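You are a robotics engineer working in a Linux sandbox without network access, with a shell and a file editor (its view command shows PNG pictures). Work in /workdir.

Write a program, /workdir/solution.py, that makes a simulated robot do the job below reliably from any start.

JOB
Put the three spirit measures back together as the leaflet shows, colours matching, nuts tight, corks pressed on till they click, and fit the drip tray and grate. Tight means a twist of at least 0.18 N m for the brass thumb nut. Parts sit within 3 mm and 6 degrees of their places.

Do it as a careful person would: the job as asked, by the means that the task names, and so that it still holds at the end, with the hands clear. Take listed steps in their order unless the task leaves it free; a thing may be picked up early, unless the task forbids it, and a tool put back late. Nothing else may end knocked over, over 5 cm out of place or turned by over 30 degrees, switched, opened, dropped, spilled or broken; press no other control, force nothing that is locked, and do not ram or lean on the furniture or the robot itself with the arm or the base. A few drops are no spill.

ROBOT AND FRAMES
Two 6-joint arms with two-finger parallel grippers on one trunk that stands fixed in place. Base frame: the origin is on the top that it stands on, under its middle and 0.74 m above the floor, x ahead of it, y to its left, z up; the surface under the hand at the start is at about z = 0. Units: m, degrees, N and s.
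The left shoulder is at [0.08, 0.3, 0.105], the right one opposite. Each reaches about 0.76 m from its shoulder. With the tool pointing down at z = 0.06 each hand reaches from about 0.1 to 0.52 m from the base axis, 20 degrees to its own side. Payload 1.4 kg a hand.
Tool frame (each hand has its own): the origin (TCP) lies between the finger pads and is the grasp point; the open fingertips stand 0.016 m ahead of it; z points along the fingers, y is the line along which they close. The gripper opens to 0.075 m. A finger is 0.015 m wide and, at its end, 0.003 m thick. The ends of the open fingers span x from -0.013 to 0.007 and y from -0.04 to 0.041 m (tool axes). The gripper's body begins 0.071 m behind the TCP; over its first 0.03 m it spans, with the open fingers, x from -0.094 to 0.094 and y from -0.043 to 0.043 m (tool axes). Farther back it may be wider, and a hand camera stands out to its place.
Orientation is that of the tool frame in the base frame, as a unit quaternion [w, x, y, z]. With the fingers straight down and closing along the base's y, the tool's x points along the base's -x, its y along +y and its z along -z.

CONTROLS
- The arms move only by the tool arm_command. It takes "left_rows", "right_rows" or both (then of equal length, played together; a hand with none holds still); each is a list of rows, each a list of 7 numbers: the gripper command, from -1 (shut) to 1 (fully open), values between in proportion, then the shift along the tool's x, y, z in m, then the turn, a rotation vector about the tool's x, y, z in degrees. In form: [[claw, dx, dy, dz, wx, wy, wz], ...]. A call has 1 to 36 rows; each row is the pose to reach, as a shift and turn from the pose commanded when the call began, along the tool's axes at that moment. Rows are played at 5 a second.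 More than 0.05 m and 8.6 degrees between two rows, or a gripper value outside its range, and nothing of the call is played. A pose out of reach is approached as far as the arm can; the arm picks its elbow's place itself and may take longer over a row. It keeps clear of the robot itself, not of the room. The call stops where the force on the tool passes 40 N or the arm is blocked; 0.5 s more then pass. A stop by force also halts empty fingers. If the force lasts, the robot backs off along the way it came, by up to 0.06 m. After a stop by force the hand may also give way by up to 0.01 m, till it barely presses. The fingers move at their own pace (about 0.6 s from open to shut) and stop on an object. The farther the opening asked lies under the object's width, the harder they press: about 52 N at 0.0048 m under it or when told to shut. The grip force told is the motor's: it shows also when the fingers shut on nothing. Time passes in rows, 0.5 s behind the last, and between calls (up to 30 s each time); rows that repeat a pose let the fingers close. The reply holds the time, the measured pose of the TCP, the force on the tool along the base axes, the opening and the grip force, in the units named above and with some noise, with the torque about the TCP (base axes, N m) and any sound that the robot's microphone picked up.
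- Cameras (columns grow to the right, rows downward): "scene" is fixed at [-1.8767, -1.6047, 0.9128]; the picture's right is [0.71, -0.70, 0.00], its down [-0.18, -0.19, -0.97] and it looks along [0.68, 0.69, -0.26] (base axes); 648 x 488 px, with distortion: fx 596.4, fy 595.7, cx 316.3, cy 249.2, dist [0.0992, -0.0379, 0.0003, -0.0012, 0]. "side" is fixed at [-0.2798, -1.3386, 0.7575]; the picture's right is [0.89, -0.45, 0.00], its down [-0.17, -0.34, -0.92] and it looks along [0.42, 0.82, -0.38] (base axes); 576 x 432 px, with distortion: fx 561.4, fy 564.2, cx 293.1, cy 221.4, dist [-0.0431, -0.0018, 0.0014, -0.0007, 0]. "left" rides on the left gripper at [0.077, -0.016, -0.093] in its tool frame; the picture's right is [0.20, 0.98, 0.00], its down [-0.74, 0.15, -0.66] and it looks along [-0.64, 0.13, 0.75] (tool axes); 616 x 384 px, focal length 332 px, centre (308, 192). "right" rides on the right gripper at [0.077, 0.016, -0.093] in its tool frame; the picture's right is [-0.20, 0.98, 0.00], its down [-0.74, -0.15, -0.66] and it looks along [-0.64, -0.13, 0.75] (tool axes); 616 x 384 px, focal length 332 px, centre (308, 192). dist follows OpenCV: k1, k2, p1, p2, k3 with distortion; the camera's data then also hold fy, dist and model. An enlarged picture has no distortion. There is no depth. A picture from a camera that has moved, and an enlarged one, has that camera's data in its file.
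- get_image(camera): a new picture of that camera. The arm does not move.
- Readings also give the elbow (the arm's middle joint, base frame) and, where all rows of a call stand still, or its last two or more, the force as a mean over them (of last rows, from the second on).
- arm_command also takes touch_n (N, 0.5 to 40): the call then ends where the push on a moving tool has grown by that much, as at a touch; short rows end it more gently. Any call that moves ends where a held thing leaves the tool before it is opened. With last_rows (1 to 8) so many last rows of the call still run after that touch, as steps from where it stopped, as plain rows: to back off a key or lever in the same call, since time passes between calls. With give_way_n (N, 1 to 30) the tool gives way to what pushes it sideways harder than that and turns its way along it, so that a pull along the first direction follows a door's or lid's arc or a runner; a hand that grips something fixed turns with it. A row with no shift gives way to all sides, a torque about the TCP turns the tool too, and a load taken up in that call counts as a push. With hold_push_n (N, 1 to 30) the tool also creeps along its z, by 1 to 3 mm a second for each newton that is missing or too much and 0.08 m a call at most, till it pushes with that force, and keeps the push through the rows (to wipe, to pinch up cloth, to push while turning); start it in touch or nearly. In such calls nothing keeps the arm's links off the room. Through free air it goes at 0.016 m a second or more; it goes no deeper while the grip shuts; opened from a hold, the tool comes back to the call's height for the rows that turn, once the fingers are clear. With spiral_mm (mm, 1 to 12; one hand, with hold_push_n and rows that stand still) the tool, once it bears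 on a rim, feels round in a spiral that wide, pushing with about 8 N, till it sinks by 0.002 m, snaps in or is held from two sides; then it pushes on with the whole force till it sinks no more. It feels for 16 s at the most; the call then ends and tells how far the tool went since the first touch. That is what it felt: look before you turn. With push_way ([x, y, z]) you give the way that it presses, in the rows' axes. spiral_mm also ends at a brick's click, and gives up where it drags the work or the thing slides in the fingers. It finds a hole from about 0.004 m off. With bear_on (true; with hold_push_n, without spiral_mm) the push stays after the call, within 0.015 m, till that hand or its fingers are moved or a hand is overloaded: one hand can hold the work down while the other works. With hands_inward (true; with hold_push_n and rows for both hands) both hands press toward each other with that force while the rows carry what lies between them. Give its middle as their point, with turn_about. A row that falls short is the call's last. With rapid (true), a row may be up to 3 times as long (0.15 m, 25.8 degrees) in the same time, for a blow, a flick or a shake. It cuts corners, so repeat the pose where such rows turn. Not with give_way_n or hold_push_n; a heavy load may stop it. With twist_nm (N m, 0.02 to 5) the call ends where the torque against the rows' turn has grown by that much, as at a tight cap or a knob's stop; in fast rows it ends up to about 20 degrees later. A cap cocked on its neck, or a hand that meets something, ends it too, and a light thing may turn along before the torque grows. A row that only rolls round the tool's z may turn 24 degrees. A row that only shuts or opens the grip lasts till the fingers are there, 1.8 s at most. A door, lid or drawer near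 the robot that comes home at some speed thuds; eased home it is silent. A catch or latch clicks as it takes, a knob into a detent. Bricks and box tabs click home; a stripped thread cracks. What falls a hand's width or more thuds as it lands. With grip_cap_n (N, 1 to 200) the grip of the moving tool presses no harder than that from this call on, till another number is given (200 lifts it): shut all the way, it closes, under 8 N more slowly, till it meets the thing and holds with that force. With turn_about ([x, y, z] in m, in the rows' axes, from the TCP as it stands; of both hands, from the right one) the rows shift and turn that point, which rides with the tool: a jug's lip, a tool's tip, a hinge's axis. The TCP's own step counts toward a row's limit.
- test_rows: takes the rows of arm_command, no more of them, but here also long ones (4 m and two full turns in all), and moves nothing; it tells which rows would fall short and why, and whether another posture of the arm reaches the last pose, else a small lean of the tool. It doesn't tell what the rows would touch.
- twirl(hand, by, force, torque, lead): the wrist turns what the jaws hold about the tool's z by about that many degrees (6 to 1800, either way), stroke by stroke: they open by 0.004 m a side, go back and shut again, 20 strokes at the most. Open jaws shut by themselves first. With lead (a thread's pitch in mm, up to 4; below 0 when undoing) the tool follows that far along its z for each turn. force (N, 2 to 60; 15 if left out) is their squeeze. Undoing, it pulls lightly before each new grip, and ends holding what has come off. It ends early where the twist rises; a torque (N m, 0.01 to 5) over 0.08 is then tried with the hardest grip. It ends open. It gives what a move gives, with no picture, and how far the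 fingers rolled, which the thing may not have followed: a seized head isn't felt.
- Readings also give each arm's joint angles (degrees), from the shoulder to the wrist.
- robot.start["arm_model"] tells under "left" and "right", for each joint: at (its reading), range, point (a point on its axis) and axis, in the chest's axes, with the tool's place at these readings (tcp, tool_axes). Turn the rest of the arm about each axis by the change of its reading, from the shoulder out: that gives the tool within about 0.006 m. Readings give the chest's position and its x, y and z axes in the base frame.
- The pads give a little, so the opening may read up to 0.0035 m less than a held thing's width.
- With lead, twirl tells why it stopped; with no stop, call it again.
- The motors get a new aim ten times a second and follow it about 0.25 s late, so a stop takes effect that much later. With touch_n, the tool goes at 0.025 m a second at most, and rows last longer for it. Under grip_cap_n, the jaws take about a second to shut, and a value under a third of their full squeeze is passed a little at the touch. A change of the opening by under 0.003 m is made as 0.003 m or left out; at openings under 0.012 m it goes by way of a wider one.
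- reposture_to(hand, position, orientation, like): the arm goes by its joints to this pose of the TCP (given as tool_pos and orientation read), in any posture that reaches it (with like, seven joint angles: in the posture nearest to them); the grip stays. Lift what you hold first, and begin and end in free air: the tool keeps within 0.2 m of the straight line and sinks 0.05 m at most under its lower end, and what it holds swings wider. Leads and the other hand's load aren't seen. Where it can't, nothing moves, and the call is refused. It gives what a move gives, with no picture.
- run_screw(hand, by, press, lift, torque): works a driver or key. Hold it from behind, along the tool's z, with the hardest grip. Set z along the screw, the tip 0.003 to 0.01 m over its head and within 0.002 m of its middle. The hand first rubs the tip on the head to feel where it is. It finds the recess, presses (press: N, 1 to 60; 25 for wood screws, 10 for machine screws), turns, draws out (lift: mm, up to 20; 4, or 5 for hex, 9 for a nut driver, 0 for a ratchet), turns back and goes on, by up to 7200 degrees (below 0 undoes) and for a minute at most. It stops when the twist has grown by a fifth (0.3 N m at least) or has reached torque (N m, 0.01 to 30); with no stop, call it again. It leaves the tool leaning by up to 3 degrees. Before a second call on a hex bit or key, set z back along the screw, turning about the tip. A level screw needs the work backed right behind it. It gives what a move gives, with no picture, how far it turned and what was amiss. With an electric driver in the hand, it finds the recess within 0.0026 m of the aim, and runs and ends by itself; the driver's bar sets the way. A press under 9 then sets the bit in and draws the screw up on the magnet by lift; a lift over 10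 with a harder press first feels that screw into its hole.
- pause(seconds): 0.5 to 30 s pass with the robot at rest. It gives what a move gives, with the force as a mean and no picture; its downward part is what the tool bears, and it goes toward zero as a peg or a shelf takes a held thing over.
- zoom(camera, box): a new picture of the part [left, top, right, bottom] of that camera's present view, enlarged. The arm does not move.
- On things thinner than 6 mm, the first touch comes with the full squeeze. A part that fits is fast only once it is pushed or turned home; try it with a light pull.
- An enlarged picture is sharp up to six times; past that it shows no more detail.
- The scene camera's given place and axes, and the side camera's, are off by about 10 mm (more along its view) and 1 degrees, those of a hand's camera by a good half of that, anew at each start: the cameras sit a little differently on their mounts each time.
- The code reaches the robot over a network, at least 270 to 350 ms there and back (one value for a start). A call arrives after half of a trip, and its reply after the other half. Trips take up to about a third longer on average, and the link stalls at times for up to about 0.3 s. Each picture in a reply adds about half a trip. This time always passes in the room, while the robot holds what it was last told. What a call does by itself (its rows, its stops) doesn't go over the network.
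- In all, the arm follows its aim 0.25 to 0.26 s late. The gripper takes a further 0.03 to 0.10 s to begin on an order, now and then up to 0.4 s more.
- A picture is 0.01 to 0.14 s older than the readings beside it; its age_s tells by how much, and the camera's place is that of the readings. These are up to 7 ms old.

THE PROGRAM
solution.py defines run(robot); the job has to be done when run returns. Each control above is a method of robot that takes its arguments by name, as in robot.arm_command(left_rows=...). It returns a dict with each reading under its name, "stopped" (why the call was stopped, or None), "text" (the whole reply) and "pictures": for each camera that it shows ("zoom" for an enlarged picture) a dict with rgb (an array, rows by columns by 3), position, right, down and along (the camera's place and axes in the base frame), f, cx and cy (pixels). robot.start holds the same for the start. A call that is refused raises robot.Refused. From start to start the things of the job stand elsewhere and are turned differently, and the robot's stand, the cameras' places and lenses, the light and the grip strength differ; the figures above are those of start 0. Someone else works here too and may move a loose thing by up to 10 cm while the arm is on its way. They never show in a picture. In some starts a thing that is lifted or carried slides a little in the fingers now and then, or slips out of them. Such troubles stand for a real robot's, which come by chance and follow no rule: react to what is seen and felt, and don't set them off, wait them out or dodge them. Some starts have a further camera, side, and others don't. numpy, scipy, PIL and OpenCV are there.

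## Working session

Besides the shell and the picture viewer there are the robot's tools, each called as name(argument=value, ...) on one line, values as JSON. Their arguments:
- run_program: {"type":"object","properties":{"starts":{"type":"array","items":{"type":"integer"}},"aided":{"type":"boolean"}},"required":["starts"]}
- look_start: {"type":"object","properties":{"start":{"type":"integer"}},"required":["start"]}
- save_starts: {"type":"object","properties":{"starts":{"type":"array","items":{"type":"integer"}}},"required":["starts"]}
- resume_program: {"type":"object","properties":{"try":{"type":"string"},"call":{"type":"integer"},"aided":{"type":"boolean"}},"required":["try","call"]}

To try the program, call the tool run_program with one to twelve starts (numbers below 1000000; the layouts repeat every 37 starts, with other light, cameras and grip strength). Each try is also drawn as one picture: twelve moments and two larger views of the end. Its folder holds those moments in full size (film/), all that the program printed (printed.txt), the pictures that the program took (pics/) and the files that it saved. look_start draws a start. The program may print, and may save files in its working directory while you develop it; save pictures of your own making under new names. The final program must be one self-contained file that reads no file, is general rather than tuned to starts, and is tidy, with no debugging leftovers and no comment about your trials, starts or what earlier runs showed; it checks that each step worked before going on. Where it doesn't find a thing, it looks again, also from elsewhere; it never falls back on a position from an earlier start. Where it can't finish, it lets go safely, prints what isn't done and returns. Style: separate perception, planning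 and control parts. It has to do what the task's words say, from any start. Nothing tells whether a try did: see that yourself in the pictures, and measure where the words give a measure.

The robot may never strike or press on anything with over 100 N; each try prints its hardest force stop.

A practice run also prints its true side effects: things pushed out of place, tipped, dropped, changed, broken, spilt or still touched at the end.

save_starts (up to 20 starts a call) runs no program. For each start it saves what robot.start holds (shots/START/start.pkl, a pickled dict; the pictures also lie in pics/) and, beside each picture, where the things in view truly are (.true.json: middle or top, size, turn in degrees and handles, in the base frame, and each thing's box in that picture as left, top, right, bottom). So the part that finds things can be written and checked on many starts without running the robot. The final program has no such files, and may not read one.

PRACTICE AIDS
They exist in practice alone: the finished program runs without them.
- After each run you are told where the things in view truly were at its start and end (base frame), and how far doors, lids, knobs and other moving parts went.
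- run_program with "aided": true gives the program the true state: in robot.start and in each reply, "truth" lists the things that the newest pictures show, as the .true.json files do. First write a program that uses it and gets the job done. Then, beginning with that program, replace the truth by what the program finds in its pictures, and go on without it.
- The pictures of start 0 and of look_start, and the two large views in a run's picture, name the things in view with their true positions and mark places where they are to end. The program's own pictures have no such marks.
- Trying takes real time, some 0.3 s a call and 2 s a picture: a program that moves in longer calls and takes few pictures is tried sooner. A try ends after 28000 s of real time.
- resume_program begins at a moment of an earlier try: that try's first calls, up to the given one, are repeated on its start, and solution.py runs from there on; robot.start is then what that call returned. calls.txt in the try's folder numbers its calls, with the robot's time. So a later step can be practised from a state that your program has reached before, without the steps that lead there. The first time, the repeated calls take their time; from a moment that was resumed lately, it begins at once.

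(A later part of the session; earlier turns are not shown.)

```bash
cd /workdir; wc -l src/*.py; cat build.sh; cat src/head.py src/geom.py
```

```text
   243 src/arm.py
    91 src/calib.py
   146 src/coll.py
    76 src/dev0.py
    80 src/dev1.py
    59 src/dev2.py
    20 src/e1.py
    33 src/e2.py
    23 src/e3.py
    13 src/e4.py
    17 src/e5.py
    66 src/e6.py
    61 src/e7.py
    67 src/e8.py
    15 src/e9.py
   381 src/find.py
   169 src/geom.py
    11 src/head.py
    38 src/kin.py
    67 src/log.py
   293 src/look.py
   320 src/plan.py
   147 src/scene.py
   223 src/things.py
   300 src/track.py
   489 src/work.py
  3448 total
#!/bin/sh
# usage: build.sh [RESUME python tuple] [STOP_AFTER python string] [extra python line]   (dev build with logging)
cd /workdir/src; for f in head geom track things calib find scene coll plan arm look work log; do cat $f.py; done > ../solution.py
echo "RESUME=${1:-None};STOP_AFTER=${2:-None}" >> ../solution.py
echo "$3" >> ../solution.py
cd ..; python3 -c "import solution"; date
"""Puts the bank of three spirit measures together with two arms and their hand cameras."""
import copy
import itertools

import cv2
import numpy as np
from scipy import ndimage
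from scipy.spatial.transform import Rotation

HANDS = ('left', 'right')
UP = np.array([0.0, 0.0, 1.0])


# ---------------------------------------------------------------- geometry

def unit(v):
    v = np.asarray(v, float)
    return v / (np.linalg.norm(v, axis=-1, keepdims=True) + 1e-12)


def wrap(angle):
    return (angle + np.pi) % (2 * np.pi) - np.pi


def about(axis, angle):
    """The rotation matrices about axis 0, 1 or 2 for an angle or an array of angles."""
    angle = np.asarray(angle, float)
    i, j = (axis + 1) % 3, (axis + 2) % 3
    R = np.zeros(angle.shape + (3, 3))
    R[..., axis, axis] = 1
    R[..., i, i] = R[..., j, j] = np.cos(angle)
    R[..., j, i] = np.sin(angle)
    R[..., i, j] = -np.sin(angle)
    return R


def turn_of(R):
    return Rotation.from_matrix(R).as_rotvec()


def turn_by(vector):
    return Rotation.from_rotvec(vector).as_matrix()


def turn_between(a, b):
    """The smallest rotation that takes direction a to direction b."""
    axis = np.cross(a, b)
    return turn_by(unit(axis) * np.arctan2(np.linalg.norm(axis), np.dot(a, b)))


def heading_of(v):
    return np.arctan2(v[1], v[0])


def corners_of(low, high):
    return np.array(list(itertools.product(*zip(low, high))))


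class Pose:
    """A rigid transform, or an array of them: p is the origin, the columns of R are the axes."""

    def __init__(self, p=(0, 0, 0), R=None):
        self.p = np.array(p, float)
        self.R = np.eye(3) if R is None else np.array(R, float)

    @staticmethod
    def stack(poses):
        return Pose([pose.p for pose in poses], [pose.R for pose in poses])

    def __len__(self):
        return len(self.p)

    def __getitem__(self, index):
        return Pose(self.p[index], self.R[index])

    def __matmul__(self, other):
        if isinstance(other, Pose):
            return Pose(self.p + (self.R @ other.p[..., None])[..., 0], self.R @ other.R)
        return np.asarray(other, float) @ self.R.T + self.p

    def inv(self):
        return Pose(-self.R.T @ self.p, self.R.T)

    def shifted(self, d):
        return Pose(self.p + d, self.R)

    def raised(self, height):
        return self.shifted(height * UP)

    def nudged(self, x, pivot):
        """Shifted by x[:3] and turned by the rotation vector x[3:] about the pivot."""
        turn = turn_by(x[3:])
        return Pose(pivot + turn @ (self.p - pivot) + x[:3], turn @ self.R)

    def offset_from(self, other, pivot):
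        """The x for which other.nudged(x, pivot) is this pose."""
        turn = self.R @ other.R.T
        return np.r_[self.p - pivot - turn @ (other.p - pivot), turn_of(turn)]

    def toward(self, other, share):
        return self.nudged(share * other.offset_from(self, self.p), self.p)


# ---------------------------------------------------------------- kinematics
# Joints: base yaw, shoulder, elbow, wrist pitch, wrist swing, roll (radians, the same senses for both arms).

ARM_BASE = {'left': np.array([0.06, 0.3, 0.105]), 'right': np.array([0.06, -0.3, 0.105])}
SHOULDER, UPPER_ARM, FOREARM = np.array([0.02, 0, 0]), np.array([0, 0, 0.264]), np.array([0.245, 0, 0.06])
WRIST, HAND = np.array([0.074, 0, 0]), np.array([0.044, 0, 0.1663])
TOOL_AT_ZERO = np.array([[0, 0, 1.0], [0, 1, 0], [-1, 0, 0]])
JOINT_LOW = np.radians([-148, -88, -74, -88, -88, -118])
JOINT_HIGH = np.radians([148, 118, 80, 88, 88, 118])


def arm_frames(hand, q):
    """For joint angles (..., 6): the places of shoulder, elbow, wrist, swing joint and TCP, and the link axes."""
    q = np.asarray(q, float)
    base = about(2, q[..., 0])
    upper, fore, wrist = (base @ about(1, q[..., 1:n].sum(-1)) for n in (2, 3, 4))
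    tool = wrist @ about(2, q[..., 4]) @ about(0, q[..., 5]) @ TOOL_AT_ZERO
    steps = [ARM_BASE[hand] + base @ SHOULDER, upper @ UPPER_ARM, fore @ FOREARM, wrist @ WRIST, tool @ HAND]
    return np.cumsum(steps, axis=0), (base, upper, fore, wrist, tool)


def forward(hand, q):
    places, axes = arm_frames(hand, q)
    return Pose(places[-1], axes[-1])


def jacobian(hand, q):
    """How the TCP shifts and the tool turns for a small turn of each joint."""
    places, (base, _, _, wrist, tool) = arm_frames(hand, q)
    axes = np.array([UP, base[:, 1], base[:, 1], base[:, 1], wrist[:, 2], tool[:, 2]])
    on_axis = np.array([ARM_BASE[hand], *places[:4], places[3]])
    return np.vstack([np.cross(axes, places[-1] - on_axis).T, axes.T])


def inverse(hand, p, R):
    """Joint angles for tool places (..., 3) and orientations (..., 3, 3); NaN where the arm is too short."""
    w = p - R @ HAND - ARM_BASE[hand]
    yaw = np.arctan2(w[..., 1], w[..., 0])
    rest = about(2, -yaw) @ R @ TOOL_AT_ZERO.T
    swing = np.arcsin(np.clip(rest[..., 1, 0], -1, 1))
    pitch = np.arctan2(-rest[..., 2, 0], rest[..., 0, 0])
    rest = about(2, -swing) @ about(1, -pitch) @ rest
    out = np.hypot(w[..., 0], w[..., 1]) - SHOULDER[0] - WRIST[0] * np.cos(pitch)
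    up = w[..., 2] + WRIST[0] * np.sin(pitch)
    span, upper = np.hypot(out, up), UPPER_ARM[2]
    cosine = (upper ** 2 + span ** 2 - FOREARM @ FOREARM) / (2 * upper * span)
    shoulder = np.arctan2(out, up) - np.arccos(np.where(np.abs(cosine) < 1, cosine, np.nan))
    fore = np.arctan2(FOREARM[2], FOREARM[0]) - np.arctan2(up - upper * np.cos(shoulder), out - upper * np.sin(shoulder))
    roll = np.arctan2(rest[..., 2, 1], rest[..., 1, 1])
    return np.stack([yaw, shoulder, fore - shoulder, pitch - fore, swing, roll], axis=-1)


def joint_room(q):
    """Degrees to the nearest joint limit; far below zero where there is no solution."""
    return np.degrees(np.nan_to_num(np.minimum(q - JOINT_LOW, JOINT_HIGH - q).min(-1), nan=-9))


def within_limits(q):
    return np.clip(q, JOINT_LOW + 0.02, JOINT_HIGH - 0.02)


def tool_axes(heading, lean):
    """Fingers down and closing level, the camera facing 'heading', the fingertips leaning that way by 'lean'."""
    return about(2, heading) @ about(1, np.pi / 2 - np.asarray(lean)) @ TOOL_AT_ZERO


def side_of(hand):
    return 1 if hand == 'right' else -1


def other_than(hand):
    return HANDS[hand == 'left']


def mirrored(hand, degrees):
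    """Joint angles for either hand from those of the right one."""
    return np.radians(degrees) * ((-1, 1, 1, 1, -1, -1) if hand == 'left' else 1)
```

```bash
cd /workdir; cat src/coll.py; cat src/arm.py
```

```text
# ---------------------------------------------------------------- planning: room and paths

FINGER_BALLS = np.array([       # x, distance outside the pad, z, radius (tool axes)
    [-0.003, 0.0015, 0.012, 0.004], [-0.005, 0.002, 0.005, 0.005], [-0.012, 0.002, -0.002, 0.005],
    [-0.003, 0.002, -0.003, 0.005], [-0.006, 0.004, -0.013, 0.007], [-0.020, 0.004, -0.015, 0.007],
    [-0.007, 0.008, -0.029, 0.010], [-0.028, 0.008, -0.031, 0.010], [-0.008, 0.011, -0.047, 0.013],
    [-0.032, 0.011, -0.047, 0.013], [-0.052, 0.011, -0.049, 0.013], [-0.009, 0.012, -0.066, 0.015],
    [-0.034, 0.012, -0.066, 0.015], [-0.058, 0.012, -0.066, 0.015], [-0.080, 0.012, -0.070, 0.015]])
BODY_BALLS = np.array(
    [[x, y, -0.086, 0.017] for x in (-0.011, -0.034, -0.057, -0.079) for y in (-0.026, 0.0, 0.026)]
    + [[-0.044, 0.0, z, 0.032] for z in (-0.115, -0.14, -0.166)])
CAMERA_BALLS = np.array([[0.0, 0.003, -0.122, 0.008], [0.02, 0.007, -0.117, 0.008], [0.04, 0.011, -0.112, 0.008],
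                         [0.06, 0.014, -0.107, 0.008], [0.085, 0.018, -0.103, 0.022]])
TRUNK_POSTS = [(0.0, 0.0, 0.049, 0.042), (0.0, 0.0, 0.041, 0.1)]
TRUNK_BALLS = np.array([[-0.37 * z, 0.0, 0.1 + z, 0.026] for z in np.arange(0, 0.45, 0.025)] + [[-0.13, 0.0, 0.63, 0.1]])
ARM_RADIUS = 0.044          # of the base column and the upper arm, as the hand has to respect them
FOLD_LIMIT = np.radians(80)     # of the elbow's angle and 0.45 of the wrist's pitch together


def hand_balls(hand, gap, load=None):
    """Balls (x, y, z, radius) in the tool frame that cover the hand and what it holds."""
    finger = FINGER_BALLS + (0, gap / 2, 0, 0)
    balls = [finger, finger * (1, -1, 1, 1), BODY_BALLS, CAMERA_BALLS * (1, side_of(hand), 1, 1)]
    return np.vstack(balls if load is None else balls + [load])


def arm_balls(hand, q, balls):
    """Centres (n, m, 3) and radii (m) of the hand's balls and of those that cover the arm, for postures (n, 6)."""
    (shoulder, elbow, wrist, swing, tcp), axes = arm_frames(hand, q)
    crook = elbow + axes[2] @ (0.04, 0, 0.06)
    links = [(shoulder + (elbow - shoulder) * t, 0.04) for t in (0.4, 0.6, 0.8, 1.0)]
    links += [(crook + (wrist - crook) * t, 0.036) for t in (0.0, 0.25, 0.5, 0.75, 1.0)]
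    links += [((wrist + swing) / 2, 0.038)] + [(swing + axes[3] @ (0, 0, z), 0.036) for z in (0.035, 0.069)]
    centres = np.concatenate([tcp[:, None] + balls[:, :3] @ axes[4].swapaxes(1, 2),
                              np.stack([centre for centre, _ in links], axis=1)], axis=1)
    return centres, np.r_[balls[:, 3], [radius for _, radius in links]]


def own_clearance(hand, q, centres, radii):
    """The least gap between the hand's balls and the arm's own base column and upper arm."""
    places, axes = arm_frames(hand, q)
    along, rel = axes[1][:, None, :, 2], centres - places[0][:, None]
    upper = np.linalg.norm(rel - along * (rel * along).sum(-1, keepdims=True).clip(0, UPPER_ARM[2]), axis=-1)
    rel = centres - ARM_BASE[hand]
    column = np.linalg.norm(rel - UP * rel[..., 2:].clip(None, 0), axis=-1)
    return np.minimum((np.minimum(upper, column) - radii).min(1) - ARM_RADIUS, 0.23 * (FOLD_LIMIT - q[:, 2] - 0.45 * q[:, 3]))


class Obstacles:
    """The room and the upright cylinders, boxes and balls that an arm has to keep clear of."""

    def __init__(self, room=None):
        self.room, self.posts, self.boxes, self.balls = room, list(TRUNK_POSTS), [], TRUNK_BALLS

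    def add_post(self, x, y, radius, top):
        self.posts.append((x, y, radius, top))

    def add_box(self, pose, low, high):
        self.boxes.append((pose, np.add(low, high) / 2, np.subtract(high, low) / 2))

    def distance(self, points):
        """From each point (..., 3) to the nearest obstacle."""
        shape, points = points.shape[:-1], points.reshape(-1, 3).astype(np.float32)
        x, y, radius, top = np.array(self.posts, np.float32).T
        out, up = np.hypot(points[:, :1] - x, points[:, 1:2] - y) - radius, points[:, 2:] - top
        nearest = (np.hypot(out.clip(0), up.clip(0)) + np.maximum(out, up).clip(None, 0)).min(1)
        for pose, middle, half in self.boxes:
            out = np.abs((points - pose.p) @ pose.R - middle) - half
            nearest = np.minimum(nearest, np.linalg.norm(out.clip(0), axis=1) + out.max(1).clip(None, 0))
        centres, radii = self.balls[:, :3].astype(np.float32), self.balls[:, 3].astype(np.float32)
        squared = (points ** 2).sum(1)[:, None] - 2 * points @ centres.T + (centres ** 2).sum(1)
        nearest = np.minimum(nearest, (np.sqrt(squared.clip(0)) - radii).min(1))
        if self.room:
            nearest = np.minimum(nearest, self.room.distance(points))
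        return nearest.reshape(shape)

    def in_view(self, point, eyes, start):
        """How far the lines of sight from the eyes pass the obstacles by, until they are 'start' from the point."""
        shares = np.linspace(start / np.linalg.norm(eyes - point, axis=1), 0.9, 14, axis=1)
        return self.distance(point + (eyes - point)[:, None] * shares[..., None]).min(1)

    def clearance(self, hand, q, balls, table_margin=0.0):
        """The least gap between the arm and the obstacles or the table, for postures (n, 6).

        Near the fingertips the table counts as table_margin farther away, so that they may go down to it."""
        q = np.atleast_2d(q)
        valid = joint_room(q) > 0
        gaps = np.full(len(q), -1.0)
        if valid.any():
            centres, radii = arm_balls(hand, q[valid], balls)
            near_tips = np.r_[balls[:, 2] > -0.035, np.zeros(len(radii) - len(balls), bool)]
            above_table = centres[..., 2] + table_margin * near_tips
            gaps[valid] = np.minimum((np.minimum(self.distance(centres), above_table) - radii).min(1),
                                     own_clearance(hand, q[valid], centres[:, :len(balls)], balls[:, 3]))
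        return gaps


JOINT_LEVER = np.array([0.45, 0.45, 0.35, 0.3, 0.3, 0.25])     # rough travel of the hand (m) per radian


def travel(a, b):
    return np.linalg.norm((np.asarray(b) - a) * JOINT_LEVER, axis=-1)


def plan_path(hand, start, goal, obstacles, balls, margin=0.025):
    """Corners of a joint path from start to goal. Close to its ends it may be as tight as they are."""
    ends = np.clip([start, goal], JOINT_LOW + 1e-3, JOINT_HIGH - 1e-3)
    allowed = np.minimum(obstacles.clearance(hand, ends, balls), margin) - 0.002

    def is_free(a, b):
        q = np.linspace(a, b, int(travel(a, b) / 0.012) + 2)
        need = np.minimum(margin, np.minimum(allowed[0] + 0.15 * travel(ends[0], q), allowed[1] + 0.15 * travel(ends[1], q)))
        return (obstacles.clearance(hand, q, balls) >= need).all()

    def shortened(path):
        kept = [0]
        while kept[-1] < len(path) - 1:
            kept.append(next(j for j in range(len(path) - 1, kept[-1], -1)
                             if j == kept[-1] + 1 or is_free(path[kept[-1]], path[j])))
        return [path[i] for i in kept]

    if is_free(*ends):
        return list(ends)
    random = np.random.default_rng(0)
    middle = ends.mean(0)
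    lifts = [np.radians([0, -s, -e, 0, 0, 0]) for s, e in ((12, 0), (12, 12), (30, 0), (25, 20), (45, 5))]
    routes = [[middle + lift] for lift in lifts] + [[ends[0] + a, ends[1] + b] for a in lifts for b in lifts]
    routes += [[end + lift] for end in ends for lift in lifts]
    for route in sorted(([ends[0], *via, ends[1]] for via in routes), key=lambda r: travel(r[:-1], r[1:]).sum()):
        if all(is_free(a, b) for a, b in zip(route, route[1:])):
            return shortened(route)
    trees = [[[ends[0]]], [[ends[1]]]]
    for attempt in range(1200):
        grown, other = trees[attempt % 2], trees[1 - attempt % 2]
        aim = ends[0] + random.uniform(-0.2, 1.2) * (ends[1] - ends[0]) + random.normal(size=6) * 0.5
        branch = min(grown, key=lambda b: travel(b[-1], aim))
        tip = branch[-1] + (aim - branch[-1]) * min(1, 0.12 / travel(branch[-1], aim))
        if is_free(branch[-1], tip):
            grown.append(branch + [tip])
            link = min(other, key=lambda b: travel(b[-1], tip))
            if is_free(tip, link[-1]):
                path = grown[-1] + link[::-1]
                return shortened(path[::-1] if attempt % 2 else path)
    return None


# ---------------------------------------------------------------- control: one arm

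ROW_TIME, ROW_SHIFT, ROW_TURN = 0.2, 0.044, np.radians(7.8)


class Trouble(Exception):
    """A step that did not go as it should."""


class NotFound(Trouble):
    """A part that is nowhere on the table."""


class Missed(Trouble):
    """A grip that did not get its part."""


def dead_band(hand, q):
    """How far friction holds each joint behind its command."""
    return np.radians([0.22, 0.3, 0.2, 0.25, 0.27, 0.22] + np.abs(gravity_torques(hand, q)) * [0, 0.05, 0.05, 0.12, 0, 0])


def rows_along(hand, corners, pace=1.0):
    """Postures, one for each row, along a joint path; they start and end gently."""
    fine = np.vstack([np.linspace(a, b, 25)[:-1] for a, b in zip(corners, corners[1:])] + [corners[-1]])
    places, axes = arm_frames(hand, fine)
    turns = np.linalg.norm(turn_of(axes[-1][1:] @ axes[-1][:-1].swapaxes(1, 2)), axis=1)
    shifts = np.linalg.norm(np.diff(places[-1], axis=0), axis=1)
    joints = np.abs(np.diff(fine, axis=0)).max(1)
    done = np.r_[0, np.cumsum(np.max([shifts / ROW_SHIFT, turns / ROW_TURN, joints / 0.2], axis=0) / pace + 1e-9)]
    count = int(done[-1] + 1.4) + 1
    steps = np.minimum(1, np.minimum(0.55 * np.arange(1, count + 1), 0.4 * np.arange(count, 0, -1)))
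    return np.array([np.interp(np.cumsum(steps) / steps.sum() * done[-1], done, column) for column in fine.T]).T


def in_short_steps(start, poses):
    """The poses, with more put between those that lie too far apart for one row."""
    rows = []
    for before, pose in zip([start, *poses], poses):
        step = pose.offset_from(before, before.p)
        count = int(max(np.linalg.norm(step[:3]) / ROW_SHIFT, np.linalg.norm(step[3:]) / ROW_TURN) / 1.08) + 1
        rows += [before.toward(pose, (i + 1) / count) for i in range(count)]
    return rows


class Arm:
    """An arm with its gripper and camera. Poses and postures are true ones, unless they are called readings."""

    def __init__(self, robot, hand, calibration):
        self.robot, self.hand, self.calibration = robot, hand, calibration
        self.opening = FULL_OPENING
        self.held = self.taken = None       # the held part in the tool frame: as last seen, and as it was gripped
        self.reply, self.heard = robot.start, ''
        self.commanded = self.read_pose()
        self.trail, self.cornered = [], False       # the poses it has passed; whether its last move fell short
        self.lens = robot.start['pictures'][hand]
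        self.table_tint = table_tint(self.lens['rgb'])

    def read_pose(self):
        w, x, y, z = self.reply[self.hand + '_orientation']
        return Pose(self.reply[self.hand + '_tool_pos'], Rotation.from_quat([x, y, z, w]).as_matrix())

    @property
    def reading(self):
        """The joint readings, refined by the tool's place, which is read more finely."""
        yaw, shoulder, _, elbow, pitch, swing, roll = np.radians(self.reply[self.hand + '_joint angles'])
        side = side_of(self.hand)
        q = np.array([side * yaw, shoulder, elbow - np.pi / 2, pitch, side * (np.pi / 2 - swing), side * roll])
        return q + np.linalg.pinv(jacobian(self.hand, q)[:3], 0.05) @ (self.read_pose().p - forward(self.hand, q).p)

    @property
    def posture(self):
        return self.reading + self.calibration.stray(self.hand, self.reading)

    @property
    def pose(self):
        return forward(self.hand, self.posture)

    @property
    def parked(self):
        return travel(self.posture, mirrored(self.hand, PARKED)) < 0.03

    @property
    def eye(self):
        return self.calibration.camera(self.hand, self.reading).p

    @property
    def gap(self):
        return self.reply[self.hand + '_finger_gap']

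    @property
    def force(self):
        return np.array(self.reply[self.hand + '_contact_force'])

    @property
    def twist(self):
        """The torque against a clockwise turn, seen from above."""
        return self.reply[self.hand + '_wrist_torque'][2]

    @property
    def carried(self):
        """The held part where it is now."""
        return Part(self.held.kind, self.pose @ self.held.pose)

    @property
    def balls(self):
        load = self.held and np.insert(self.held.pose @ self.held.kind.cells, 3, self.held.kind.cell_radius, axis=1)
        return hand_balls(self.hand, max(self.gap, self.opening), load)

    def reading_for(self, posture):
        return within_limits(posture - self.calibration.stray(self.hand, posture))

    def posture_for(self, pose):
        posture = inverse(self.hand, pose.p, pose.R)
        if joint_room(posture) < -1:
            raise Trouble('the pose is out of reach')
        return posture

    def call(self, name, **arguments):
        before = self.reading
        try:
            self.reply = getattr(self.robot, name)(**arguments)
        except self.robot.Refused as refusal:
            raise Trouble(f'a call was refused: {refusal}') from refusal
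        self.heard += str(self.reply.get('heard', ''))
        self.calibration.moved(self.hand, travel(before, self.reading))

    def fix_command(self):
        """Makes the commanded pose a known one. Only for free air."""
        self.commanded = self.read_pose()
        self.call('reposture_to', hand=self.hand, position=self.reply[self.hand + '_tool_pos'],
                  orientation=self.reply[self.hand + '_orientation'], like=self.reply[self.hand + '_joint angles'])

    def play(self, poses, **options):
        """Commands the poses, given as readings, row by row. Tells whether a touch or twist that was asked for ended it."""
        poses = in_short_steps(self.commanded, poses)
        for first in range(0, len(poses), 36):
            leaning = 'leant on' in self.reply['text']
            batch, claw = poses[first:first + 36], 2 * self.opening / FULL_OPENING - 1
            rows = [[claw, *row.p, *np.degrees(turn_of(row.R))] for row in self.commanded.inv() @ Pose.stack(batch)]
            self.call('arm_command', **{self.hand + '_rows': np.array(rows).tolist()}, **options)
            self.cornered = 'out of reach' in self.reply['text']
            why = self.reply['stopped'] or ('out of reach' if self.cornered else None)
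            self.commanded = self.read_pose() if why else batch[-1]
            passed = np.argmin([np.linalg.norm(pose.p - self.commanded.p) for pose in batch])
            self.trail = self.trail[-100:] + batch[:passed] + [self.commanded]
            if why and 'left the tool' not in why and options.keys() & {'touch_n', 'twist_nm'}:
                return True
            if why:
                raise Trouble(f'the {self.hand} arm was held up: {why}')
            if 'leant on' in self.reply['text'] and not leaning:
                raise Trouble(f'the {self.hand} arm touched something')
        return False

    def back_out(self):
        """Goes a few centimetres back along the way it came."""
        earlier = [pose for pose in self.trail if np.linalg.norm(pose.p - self.commanded.p) > 0.04]
        self.play(earlier[-1:])

    def follow(self, corners, pace=1.0):
        """Moves by the joints from the present command through the postures."""
        start = inverse(self.hand, self.commanded.p, self.commanded.R)
        start = start if joint_room(start) > -1 else self.reading
        corners = np.array([start] + [self.reading_for(q) for q in corners])
        self.play([forward(self.hand, q) for q in rows_along(self.hand, corners, pace)])

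    def go(self, posture, obstacles, opening=None):
        """Moves round the obstacles to the posture, where the fingers are to have that opening."""
        wanted = self.opening if opening is None else opening
        if wanted < self.opening - 0.002:
            self.set_opening(wanted)
        path = plan_path(self.hand, self.posture, posture, obstacles, self.balls)
        if path is None:
            raise Trouble(f'the {self.hand} arm has no free way')
        self.follow(path[1:])
        if wanted > self.opening + 0.002:
            self.set_opening(wanted)

    def trace(self, poses, pushes=(), **options):
        """Passes through the poses, one a row, with each joint commanded ahead by its friction.

        For each pose there may be a push: a force, and the point of the tool at which it is to act."""
        postures = np.array([self.reading] + [self.reading_for(self.posture_for(pose)) for pose in poses])
        lead, commands = np.nan_to_num(inverse(self.hand, self.commanded.p, self.commanded.R) - postures[0]), []
        for before, q, push in itertools.zip_longest(postures[:-1], postures[1:], pushes):
            band = dead_band(self.hand, q)
            lead = np.clip(lead + 4 * (q - before), -band, band)
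            ahead = lead + (yielding(self.hand, q, *push) if push else 0)
            commands.append(forward(self.hand, within_limits(q + ahead)))
        return self.play(commands, **options)

    def slide(self, goal, speed=0.06, **options):
        """Moves the tool in a straight line."""
        start = self.pose
        way = goal.offset_from(start, start.p)
        count = int(max(np.linalg.norm(way[:3]) / (speed * ROW_TIME), np.linalg.norm(way[3:]) / 0.08)) + 1
        shares = np.arange(1, count + 1) / count
        return self.trace([start.toward(goal, share) for share in np.r_[shares[:-1], 1 - 0.25 / count, 1]], **options)

    def settle(self, goal, tolerance=0.0007, tries=5):
        """Nudges the command until the tool, or what it holds, rests at the goal or meets something; height counts half."""
        force, lever = self.force, 0.12 if self.held and not self.held.kind.round else 0.03
        for _ in range(tries):
            pivot = self.carried.pose.p if self.held else self.pose.p
            miss = goal.offset_from(self.pose, pivot)
            if np.linalg.norm(miss * (1, 1, 0.5, lever, lever, lever)) < tolerance or np.linalg.norm(self.force - force) > 12:
                break
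            self.play([self.commanded.nudged(0.85 * miss, pivot + self.commanded.p - self.pose.p)])

    def relax(self):
        """Stops pressing on whatever the tool touches."""
        self.play([self.read_pose().raised(0.0004)])

    def set_opening(self, opening, **options):
        self.opening = float(np.clip(opening, 0, FULL_OPENING))
        self.play([self.commanded], **options)

    def picture(self, point=None, span=0.06):
        """A new picture; with a point, an enlarged one that shows 'span' metres from top to bottom around it."""
        if point is None:
            data = self.robot.get_image(camera=self.hand)['pictures'][self.hand]
        else:
            lens = self.lens
            size = np.array(lens['rgb'].shape[1::-1])
            local = self.calibration.camera(self.hand, self.reading).inv() @ point
            half = size / 2 * np.clip(span * lens['f'] / local[2] / size[1], 1 / 6, 1)
            middle = np.clip((lens['cx'], lens['cy']) + lens['f'] * local[:2] / local[2], half, size - half)
            box = np.r_[middle - half, middle + half].round().astype(int).tolist()
            data = self.robot.zoom(camera=self.hand, box=box)['pictures']['zoom']
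        return self.framed(data)

    def framed(self, data):
        """The picture with its camera's true pose, and with the hand marked as hiding what lies behind it."""
        picture = Picture(data, self.calibration.mounts[self.hand])
        picture.hand, picture.reading, picture.tint = self.hand, self.reading, tint_of(picture.rgb) - self.table_tint
        for hull in FINGER_HULLS:
            for side in (1, -1):
                picture.block((hull + (0, self.gap / 2, 0)) * (1, side, 1), 0.0005)
        picture.block(PALM_HULL)
        picture.camera = self.calibration.camera(self.hand, self.reading)
        return picture
```

```bash
cd /workdir; cat src/plan.py
```

```text
# ---------------------------------------------------------------- planning: grasps, strokes and views

PARKED = (-40, -35, 5, 84, 0, 0)
FINGER_ROOM, RELEASE_ROOM, STAND_OFF, LIFT = 0.016, 0.012, 0.055, 0.05
MOST_STRAIN, RELAY_COST = 12, 2.5
STROKE_STEP = np.radians(2.5)
STIFFNESS = np.array([80, 80, 80, 10, 10, 10.0])        # of the joints (N m per radian)
NESTLING = np.array([       # forward and to the near end: shift and tipping (shares), force (N); force down; where it acts
    [-1.0, -1.0, 1.0, 1.0, 0.0, 0.0, 0.0, 1.0],
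    [-1.0, -1.0, 1.0, 1.0, 0.0, 0.0, 2.0, 1.0],
    [-1.0, 0.4, 1.0, 1.0, 0.0, 3.5, 2.0, 1.0],
    [-1.0, 0.4, 1.0, 0.0, 0.0, 3.5, 3.0, 0.0],
    [-1.0, 0.0, 1.0, 0.0, 0.0, 0.0, 3.0, 0.0],
    [0.3, 0.0, 1.0, 0.0, 7.0, 0.0, 3.0, 0.6],
    [0.3, 0.0, 0.8, 0.0, 7.0, 0.0, 3.0, -0.1],
    [0.3, 0.0, 0.0, 0.0, 7.0, 0.0, 5.0, 0.6],
    [0.3, 0.0, 0.0, 0.0, 7.0, 0.0, 5.0, -0.1],
    [0.0, 0.0, 0.0, 0.0, 0.0, 0.0, 5.0, 0.0],
    [0.0, 0.0, 0.0, 0.0, 0.0, 0.0, 0.0, 0.0]])


def obstacles_in(scene, hand, without=None, bare=None, beside=None):
    """All that is in an arm's way, but for one loose part and for what is at one place.

    The other arm counts as parked, unless it is given."""
    obstacles, station, other = Obstacles(scene.room), scene.station, other_than(hand)
    posture, balls = (beside.posture, beside.balls) if beside else (mirrored(other, PARKED), hand_balls(other, FULL_OPENING))
    centres, radii = arm_balls(other, posture[None], balls[(balls[:, 3] > 0.02) | (np.arange(len(balls)) % 3 == 0)])
    obstacles.balls = np.vstack([obstacles.balls, np.c_[centres[0], radii + 0.032]])
    obstacles.add_post(*ARM_BASE[other][:2], 0.05, 0.15)
    if scene.room is None:
        return obstacles
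    obstacles.add_box(station, np.subtract(PLATE_LOW, (0, 0, 0.01)), (*PLATE_HIGH[:2], PLATE_HIGH[2] if bare == 'front' else RIB_TOP))
    obstacles.add_box(station, (*BEAM_LOW[:2], 0), BEAM_HIGH)
    for colour, y in ROD_Y.items():
        obstacles.add_box(station, (-0.052, y - 0.004, 0.046), (0, y + 0.004, 0.066))
        obstacles.add_post(*(station @ (0, y, 0))[:2], 0.004 * (colour != bare), ROD_TOP[colour])
        obstacles.add_post(*(station @ (0, y, 0))[:2], SEAT_RADIUS * (colour != bare), SEAT_TOP)
    fitted = [Part(kind, scene.goal(kind, place)) for kind, place in scene.fitted if place != bare]
    for part in fitted + [part for part in scene.loose if part is not without]:
        kind = part.kind
        if kind.round and part.upright:
            obstacles.add_post(*part.middle[:2], kind.half_size[0], part.middle[2] + kind.height / 2)
        else:
            obstacles.add_box(part.pose, (*-kind.half_size, 0), (*kind.half_size, kind.height))
    return obstacles


def backed(tool, distance):
    return tool @ Pose((0, 0, -distance))


def strain(hand, stages, obstacles, openings):
    """For arrays of tool poses, one array for each stage of a move: how cramped the move is (inf if impossible)."""
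    postures = [inverse(hand, stage.p, stage.R) for stage in stages]
    room = np.min([np.fmin(joint_room(q), np.degrees(q[..., 2]) + 72) for q in postures], axis=0)
    level = np.abs(stages[0].R[..., 2, 1]) < 0.1
    gap = np.where((room > 0) & level, 1.0, 0.0)
    for opening, q in itertools.product(np.unique(openings), postures):
        live = (gap > 0) & (openings == opening)
        if live.any():
            gap[live] = np.minimum(gap[live], obstacles.clearance(hand, q[live], hand_balls(hand, opening), 0.02))
    return np.where(gap > 0, (0.008 / gap.clip(1e-4)) ** 2 + (7 / room.clip(0.1)) ** 2, np.inf)


def tools_for(kind, pose, grasps):
    """The tool poses for all of a part's symmetries (rows) and the grasps (columns)."""
    return (pose @ kind.symmetries)[:, None] @ grasps


def hiding(hand, tools, point, obstacles):
    """From 0 to 1 for each of the tool poses: whether the point is hidden from the camera on its way there."""
    eyes = (backed(tools, STAND_OFF) @ nominal_mount(hand)).p
    return (1 - obstacles.in_view(point, eyes, 0.03) / 0.006).clip(0, 1)


def table_strain(hand, kind, pose, grasps, obstacles):
    """For taking a part from where it lies or setting it down there."""
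    tools = tools_for(kind, pose, grasps)
    cost = strain(hand, [tools, backed(tools, STAND_OFF), tools.raised(LIFT)], obstacles, kind.width_in(grasps) + FINGER_ROOM)
    lowest = np.minimum(*((tools @ Pose(corner)).p[..., 2] for corner in FINGER_TIP)) - (pose @ kind.hull)[:, 2].min()
    cost[lowest < 0.0005] = np.inf
    possible = np.isfinite(cost)
    cost[possible] += 2.5 * hiding(hand, tools[possible], pose @ kind.middle, obstacles)
    return cost


def rims_of(kind, place):
    """The heights over its place at which a part can catch on the way down, each with the height it goes on to."""
    foot = goal_of(kind, place).p[2]
    if not kind.round:
        wall = TRAY.height - TRAY_FLOOR
        return [(RIB_TOP - foot, 0.0)] if kind is TRAY else [(wall, wall - GRATE_LEGS), (wall - GRATE_LEGS, 0.0)]
    top, seat = ROD_TOP[place] - foot, SEAT_TOP - foot
    if kind in TUBES.values():
        return [(seat + FLOAT.height, seat + 0.007), (seat, 0.0)]
    if kind in HEADS.values():
        return [(top, SPIGOT + 0.007), (SPIGOT, 0.0)]
    return [{RING: (seat, 0.002), FLOAT: (top, 0.003), NUT: (top, NUT_REST), CORK: (top, 0.001)}[kind]]


def way_in(hand, kind, place, station):
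    """The poses on a part's way to its place. A ring goes over its rod aslant, a long part in under the spouts."""
    goal = station @ goal_of(kind, place)
    if not kind.round:
        before, over = (-0.015, 0.014) if kind is TRAY else (-0.011, 0.021)
        return [goal @ Pose(offset) for offset in ((before, 0, 0.07), (before, 0, over), (0, 0, over), (0, 0, 0))]
    top = ROD_TOP[place] - goal.p[2]
    if kind is RING:
        aslant = turn_by(0.42 * unit(np.cross(goal.p - ARM_BASE[hand], UP)))
        return [Pose(goal.p + (top + 0.02) * UP, aslant @ goal.R), goal.raised(top - 0.05), goal.raised(0.005)]
    return [goal.raised(top + 0.014), goal.raised(max(0.0, top - 0.06) if kind is FLOAT else 0.0)]


def fitting_strain(hand, kind, place, grasps, station, obstacles):
    """For bringing a part to its place and leaving it there."""
    stages = [tools_for(kind, pose, grasps) for pose in way_in(hand, kind, place, station)[::-1]]
    leverage = 0 if kind.round else 5 * ((np.abs((grasps @ Pose(PADS)).p[:, 1]) - 0.075).clip(0) / 0.034) ** 2
    return leverage + strain(hand, stages + [backed(stages[0], 0.04)], obstacles, kind.width + (0.01 if kind.round else 0.006))


def lean_of(grasps):
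    return np.arctan2(-grasps.R[..., 2, 0], -grasps.R[..., 2, 2])


def dislike(kind):
    """For each grasp, how far its lean is from the one that serves that kind best."""
    best, weight = {RING: (-25, 2), CORK: (75, 1), TRAY: (0, 1), GRATE: (0, 1)}.get(kind, (25, 1))
    return 0.6 * weight ** 2 * (1 - np.exp(-(wrap(lean_of(kind.grasps) - np.radians(best)) / (0.4 * weight)) ** 2))


def staleness(tools, tried):
    """For an array of tool poses, a cost for being like those that have been tried."""
    return sum(1.5 * np.exp(-(np.linalg.norm(tools.p - tool.p, axis=-1) / 0.04) ** 2 - (3 - (tools.R * tool.R).sum((-2, -1))) / 0.15)
               for tool in tried)


class Move:
    """One pick: the hand, the tool in the part's frame, and where the part is set down if not in its place."""

    def __init__(self, cost, hand, grasp, relay=None):
        self.cost, self.hand, self.grasp, self.relay = cost, hand, grasp, relay


def best_move(hand, kind, taking, leaving, relay=None, extra=0.0):
    total = sum(np.where(cost < MOST_STRAIN, cost, np.inf).min(0) for cost in (taking, leaving)) + dislike(kind)
    grasp = total.argmin()
    return Move(total[grasp] + extra, hand, kind.symmetries[taking[:, grasp].argmin()] @ kind.grasps[grasp], relay)


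def free_poses(scene, kind, obstacles, rests, count=8):
    """Ways to lay a part between the arms, where there is bare table with room round it."""
    points = np.mgrid[0.12:0.52:0.02, -0.34:0.35:0.02, 0.02:0.03].reshape(3, -1).T
    ground = scene.room.ground
    room = obstacles.distance(points * (1, 1, 0.3)).clip(None, 0.08) - kind.half_size.min()
    merit = room - 0.12 * np.linalg.norm((points[:, :2] - (0.3, 0)) * (0.6, 1), axis=1)
    merit[(room < 0.02) | ~ndimage.binary_closing(ground.bare, disc(3))[ground.cells(points)]] = -np.inf
    ways = ways_to_rest(kind) if kind.round else [(kind.rests[0], yaw) for yaw in np.arange(6) * np.pi / 6]
    poses = []
    for _ in range(count):
        if np.isfinite(merit.max()):
            spot = points[merit.argmax()]
            poses += [resting(rest, spot, yaw) for rest, yaw in ways if any(rest is wanted for wanted in rests)]
            merit[np.linalg.norm(points - spot, axis=1) < 0.06] = -np.inf
    return [pose for pose in poses if obstacles.distance(pose @ kind.hull + 0.005 * UP).min() > 0.012]


def plan_move(scene, part, place, tried):
    """The best next pick toward fitting a part, or None. Either end of a toppled part may do as its top."""
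    ends = [Pose()] + [part.kind.turned_over] * (part.kind.reversible and not part.upright)
    moves = [(best_pick(scene, part, part.pose @ end, place, tried), end) for end in ends]
    move, end = min(moves, key=lambda pair: pair[0].cost)
    part.pose = part.pose @ end
    return move if np.isfinite(move.cost) else None


def best_pick(scene, part, pose, place, tried):
    """For a part in that pose: straight to its place, or to where it can be taken anew."""
    kind, grasps, loose = part.kind, part.kind.grasps, part in scene.loose
    bare = place if not loose else 'front' if scene.on_station(part.middle) else None
    table = {hand: obstacles_in(scene, hand, part, bare) for hand in HANDS}
    lying = pose.raised(0.003 if scene.on_station(part.middle) else -(pose @ kind.hull)[:, 2].min())
    taking = {hand: table_strain(hand, kind, lying, grasps, table[hand]) + staleness(tools_for(kind, lying, grasps), tried[hand])
              for hand in HANDS}
    fitting = {hand: fitting_strain(hand, kind, place, grasps, scene.station, obstacles_in(scene, hand, part, place))
               for hand in HANDS}
    moves = [best_move(hand, kind, taking[hand], fitting[hand]) for hand in HANDS]
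    able = [hand for hand in HANDS if taking[hand].min() < MOST_STRAIN]
    if loose and able and min(move.cost for move in moves) > RELAY_COST + 1:
        rests = kind.rests[:1] if kind is not CORK and pose.R[2, 2] > 0.7 else kind.rests
        for relay in free_poses(scene, kind, table[able[0]], rests):
            there = {hand: table_strain(hand, kind, relay, grasps, table[hand]) for hand in HANDS}
            onward = min(best_move(hand, kind, there[hand], fitting[hand]).cost for hand in HANDS)
            onward = min(onward, 30 + 10 * np.linalg.norm(relay.p - scene.station.p))
            moves += [best_move(hand, kind, taking[hand], there[hand], relay, onward + RELAY_COST) for hand in able]
    return min(moves, key=lambda move: move.cost)


def plan_nestling(scene, kind, place, level, spare):
    """A function that gives, for a stage of NESTLING, the tool's pose and the force with the point where it acts.

    The part is tipped onto its front corner nearer to the fingers; the force acts on what is lowest."""
    goal = scene.goal(kind, place)
    end = np.sign((goal.inv() @ level.p)[1])
    axes, corner = goal.R * (-1, end, -1), np.array([-1, end, 0]) * (*kind.half_size, 0)

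    def stage(values, height):
        shift, tipped, force, along = np.split(values, (2, 4, 7))
        turn = goal.R @ (-0.035 * end * tipped[1], -0.11 * tipped[0], 0)
        tool = level.nudged(np.r_[axes @ (*shift * spare, -height), turn], goal @ corner)
        return tool, axes @ force, level.inv() @ (goal @ (corner * (tipped[0], along[0], 0)))
    return stage


def plan_tipping(scene, part):
    """For a long part that stands on its edge: a hand, and the poses in which its shut fingertips push it back on its foot."""
    options, up = [], unit(part.pose.R[:, 2] * (1, 1, 0))
    for hand, along in itertools.product(HANDS, (0, 0.025, -0.025)):
        turn, lean = np.radians(np.mgrid[-180:180:15, -30:46:15].reshape(2, -1))
        edge = (part.middle + along * part.length) * (1, 1, 0) + (2 * part.kind.half_size[0] - 0.013) * UP
        tools = Pose(np.tile(edge, (len(lean), 1)), tool_axes(turn, lean)) @ Pose(-FINGER_TIP.mean(0))
        stages = [tools.shifted(out * up + high * UP) for out, high in ((0.03, 0.06), (0.03, 0), (-0.028, 0), (-0.028, 0.04))]
        obstacles = obstacles_in(scene, hand, part)
        cost = strain(hand, stages, obstacles, 0.0) + strain(hand, stages[:1], obstacles, FULL_OPENING) + lean ** 2 + (tools.R[:, :, 0] @ up) ** 2
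        options.append((cost.min(), hand, [stage[cost.argmin()] for stage in stages]))
    cost, hand, tools = min(options, key=lambda option: option[0])
    return (hand, tools) if np.isfinite(cost) else (None, None)


def plan_laying(hand, held, poses, obstacles):
    """The tool's pose that lays the held part in the handiest of these poses, or None."""
    kind, grasp = held.kind, Pose.stack([held.pose.inv()])
    options = []
    for pose in poses:
        tools = tools_for(kind, pose, grasp)[:, 0]
        cost = strain(hand, [tools, backed(tools, 0.045), tools.raised(LIFT)], obstacles, kind.width_in(grasp) + RELEASE_ROOM)
        options.append((cost.min(), tools[cost.argmin()]))
    cost, tool = min(options, key=lambda option: option[0], default=(np.inf, None))
    return tool if np.isfinite(cost) else None


def plan_stroke(scene, place):
    """The hand that can turn a nut farthest at one go, and its tool's poses on the way, in the nut's frame."""
    goal, options = scene.goal(NUT, place), []
    for hand, lean in itertools.product(HANDS, np.radians([35, 40, 45, 50])):
        turns = heading_of(goal.R.T @ (goal.p - ARM_BASE[hand])) + STROKE_STEP * np.arange(44, -45, -1)
        grasps = Pose(np.zeros((len(turns), 3)), about(2, turns)) @ grasp_at((0, 0, 0), 0, lean, 0)
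        stages = [(goal @ grasps).raised(height) for height in (0.003, 0.012)]
        runs, count = ndimage.label(strain(hand, stages, obstacles_in(scene, hand, bare=place), NUT.width + RELEASE_ROOM) < 2)
        options += [(np.sum(runs == run) - 5 * lean, hand, grasps[runs == run]) for run in range(1, count + 1)]
    return max(options, key=lambda option: option[0], default=(0, None, []))[1:]


def clear_view_in(scene, place, hand, stroke):
    """The step of a stroke, near its middle, from which no other measure hides the nut."""
    goal = scene.goal(NUT, place)
    eyes = (goal @ stroke @ nominal_mount(hand)).p
    free = obstacles_in(scene, hand, bare=place).in_view(goal @ NUT.middle, eyes, 0.04).clip(None, 0.025)
    return int(np.argmax(free - 0.0001 * np.abs(np.arange(len(stroke)) - len(stroke) // 2)))


def yielding(hand, q, force, point=FINGER_TIP[0]):
    """How far each joint has to be commanded ahead for that point of the tool to push with that force."""
    return jacobian(hand, q).T @ np.r_[force, np.cross(forward(hand, q).R @ point, force)] / STIFFNESS


def plan_press(scene, place):
    """The hand that presses a cork home best, and its tool's pose with the fingertips at the cork's foot."""
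    goal, options = scene.goal(CORK, place), []
    for hand in HANDS:
        turn, lean = np.radians(np.mgrid[-60:61:10, 10:61:2.5].reshape(2, -1))
        tools = Pose(np.tile(goal.p, (len(lean), 1)), tool_axes(heading_of(goal.p - ARM_BASE[hand]) + turn, lean))
        tools = tools @ Pose(-FINGER_TIP[0])
        stages = [tools.raised(CORK.height + height) for height in (-0.004, 0.025)]
        cost = strain(hand, stages, obstacles_in(scene, hand, bare=place), 0.004)
        for i in np.flatnonzero(cost < MOST_STRAIN):
            q = inverse(hand, stages[0].p[i], tools.R[i])
            ahead = yielding(hand, q, -25 * UP)
            options.append((cost[i] + 6 * np.abs(ahead).max() + max(0, -joint_room(q + ahead)) / 2, hand, goal.inv() @ tools[i]))
    return min(options, key=lambda option: option[0], default=(0, None, None))[1:]


def plan_retreat(hand, tool, obstacles, balls, distance):
    """The tool's pose that far back or up, whichever leaves the arm more room on the way, or None."""
    options = []
    for upward in (0, 0.5, 1):
        way = unit(upward * UP - (1 - upward) * tool.R[:, 2]) * distance
        q = inverse(hand, tool.p + way * np.linspace(0.25, 1, 4)[:, None], tool.R)
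        if (joint_room(q) > 0).all():
            options.append((obstacles.clearance(hand, q, balls, 0.02).clip(None, 0.006).mean() - 0.001 * upward, tool.shifted(way)))
    return max(options, key=lambda option: option[0], default=(0, None))[1]


def view_posture(hand, point, start, obstacles, distance=0.27, elevation=60, azimuth=None, across=np.zeros(3),
                 length=np.zeros(3), seed=0):
    """A posture from which the camera has the point in free view, just clear of the fingertips, and its cost.

    It prefers to look from the given azimuth and across the given direction, with 'length' level in the picture."""
    random, count, mount = np.random.default_rng(seed), 5000, nominal_mount(hand)
    around = random.uniform(-np.pi, np.pi, count) if azimuth is None else azimuth + random.normal(size=count) * 0.25
    up = np.radians(elevation + 12 * random.normal(size=count)).clip(0.3, 1.5)
    scale = np.exp(0.15 * random.normal(size=count))
    eyes = point + (distance * scale)[:, None] * np.c_[np.cos(around) * np.cos(up), np.sin(around) * np.cos(up), np.sin(up)]
    R = (about(2, around) @ about(1, -np.pi / 2 - up) @ about(2, random.uniform(-np.pi, np.pi, count))
         @ turn_between(unit([0, -0.18, 1]), UP) @ mount.R.T)
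    q = inverse(hand, eyes - R @ mount.p, R)
    cost = ((up - np.radians(elevation)) / 0.3) ** 2 + (np.log(scale) / 0.2) ** 2 + 2 * travel(start, q)
    cost += 8 * (unit(eyes - point) @ across) ** 2 + 40 * (R @ mount.R[:, 1] @ length) ** 2
    if azimuth is not None:
        cost += (wrap(around - azimuth) / 0.3) ** 2
    possible, order = np.flatnonzero((joint_room(q) > 5) & (q[:, 2] > -1.1)), []
    for batch in np.array_split(possible[np.argsort(cost[possible])], 1 + len(possible) // 100):
        if len(order) < 60:
            order += list(batch[obstacles.clearance(hand, q[batch], hand_balls(hand, FULL_OPENING)) > 0.035])
    if not order:
        return None, np.inf
    cost = cost[order] + 6 * (1 - obstacles.in_view(point, eyes[order], 0.06) / 0.025).clip(0, 1.5)
    return q[order[cost.argmin()]], cost.min()
```

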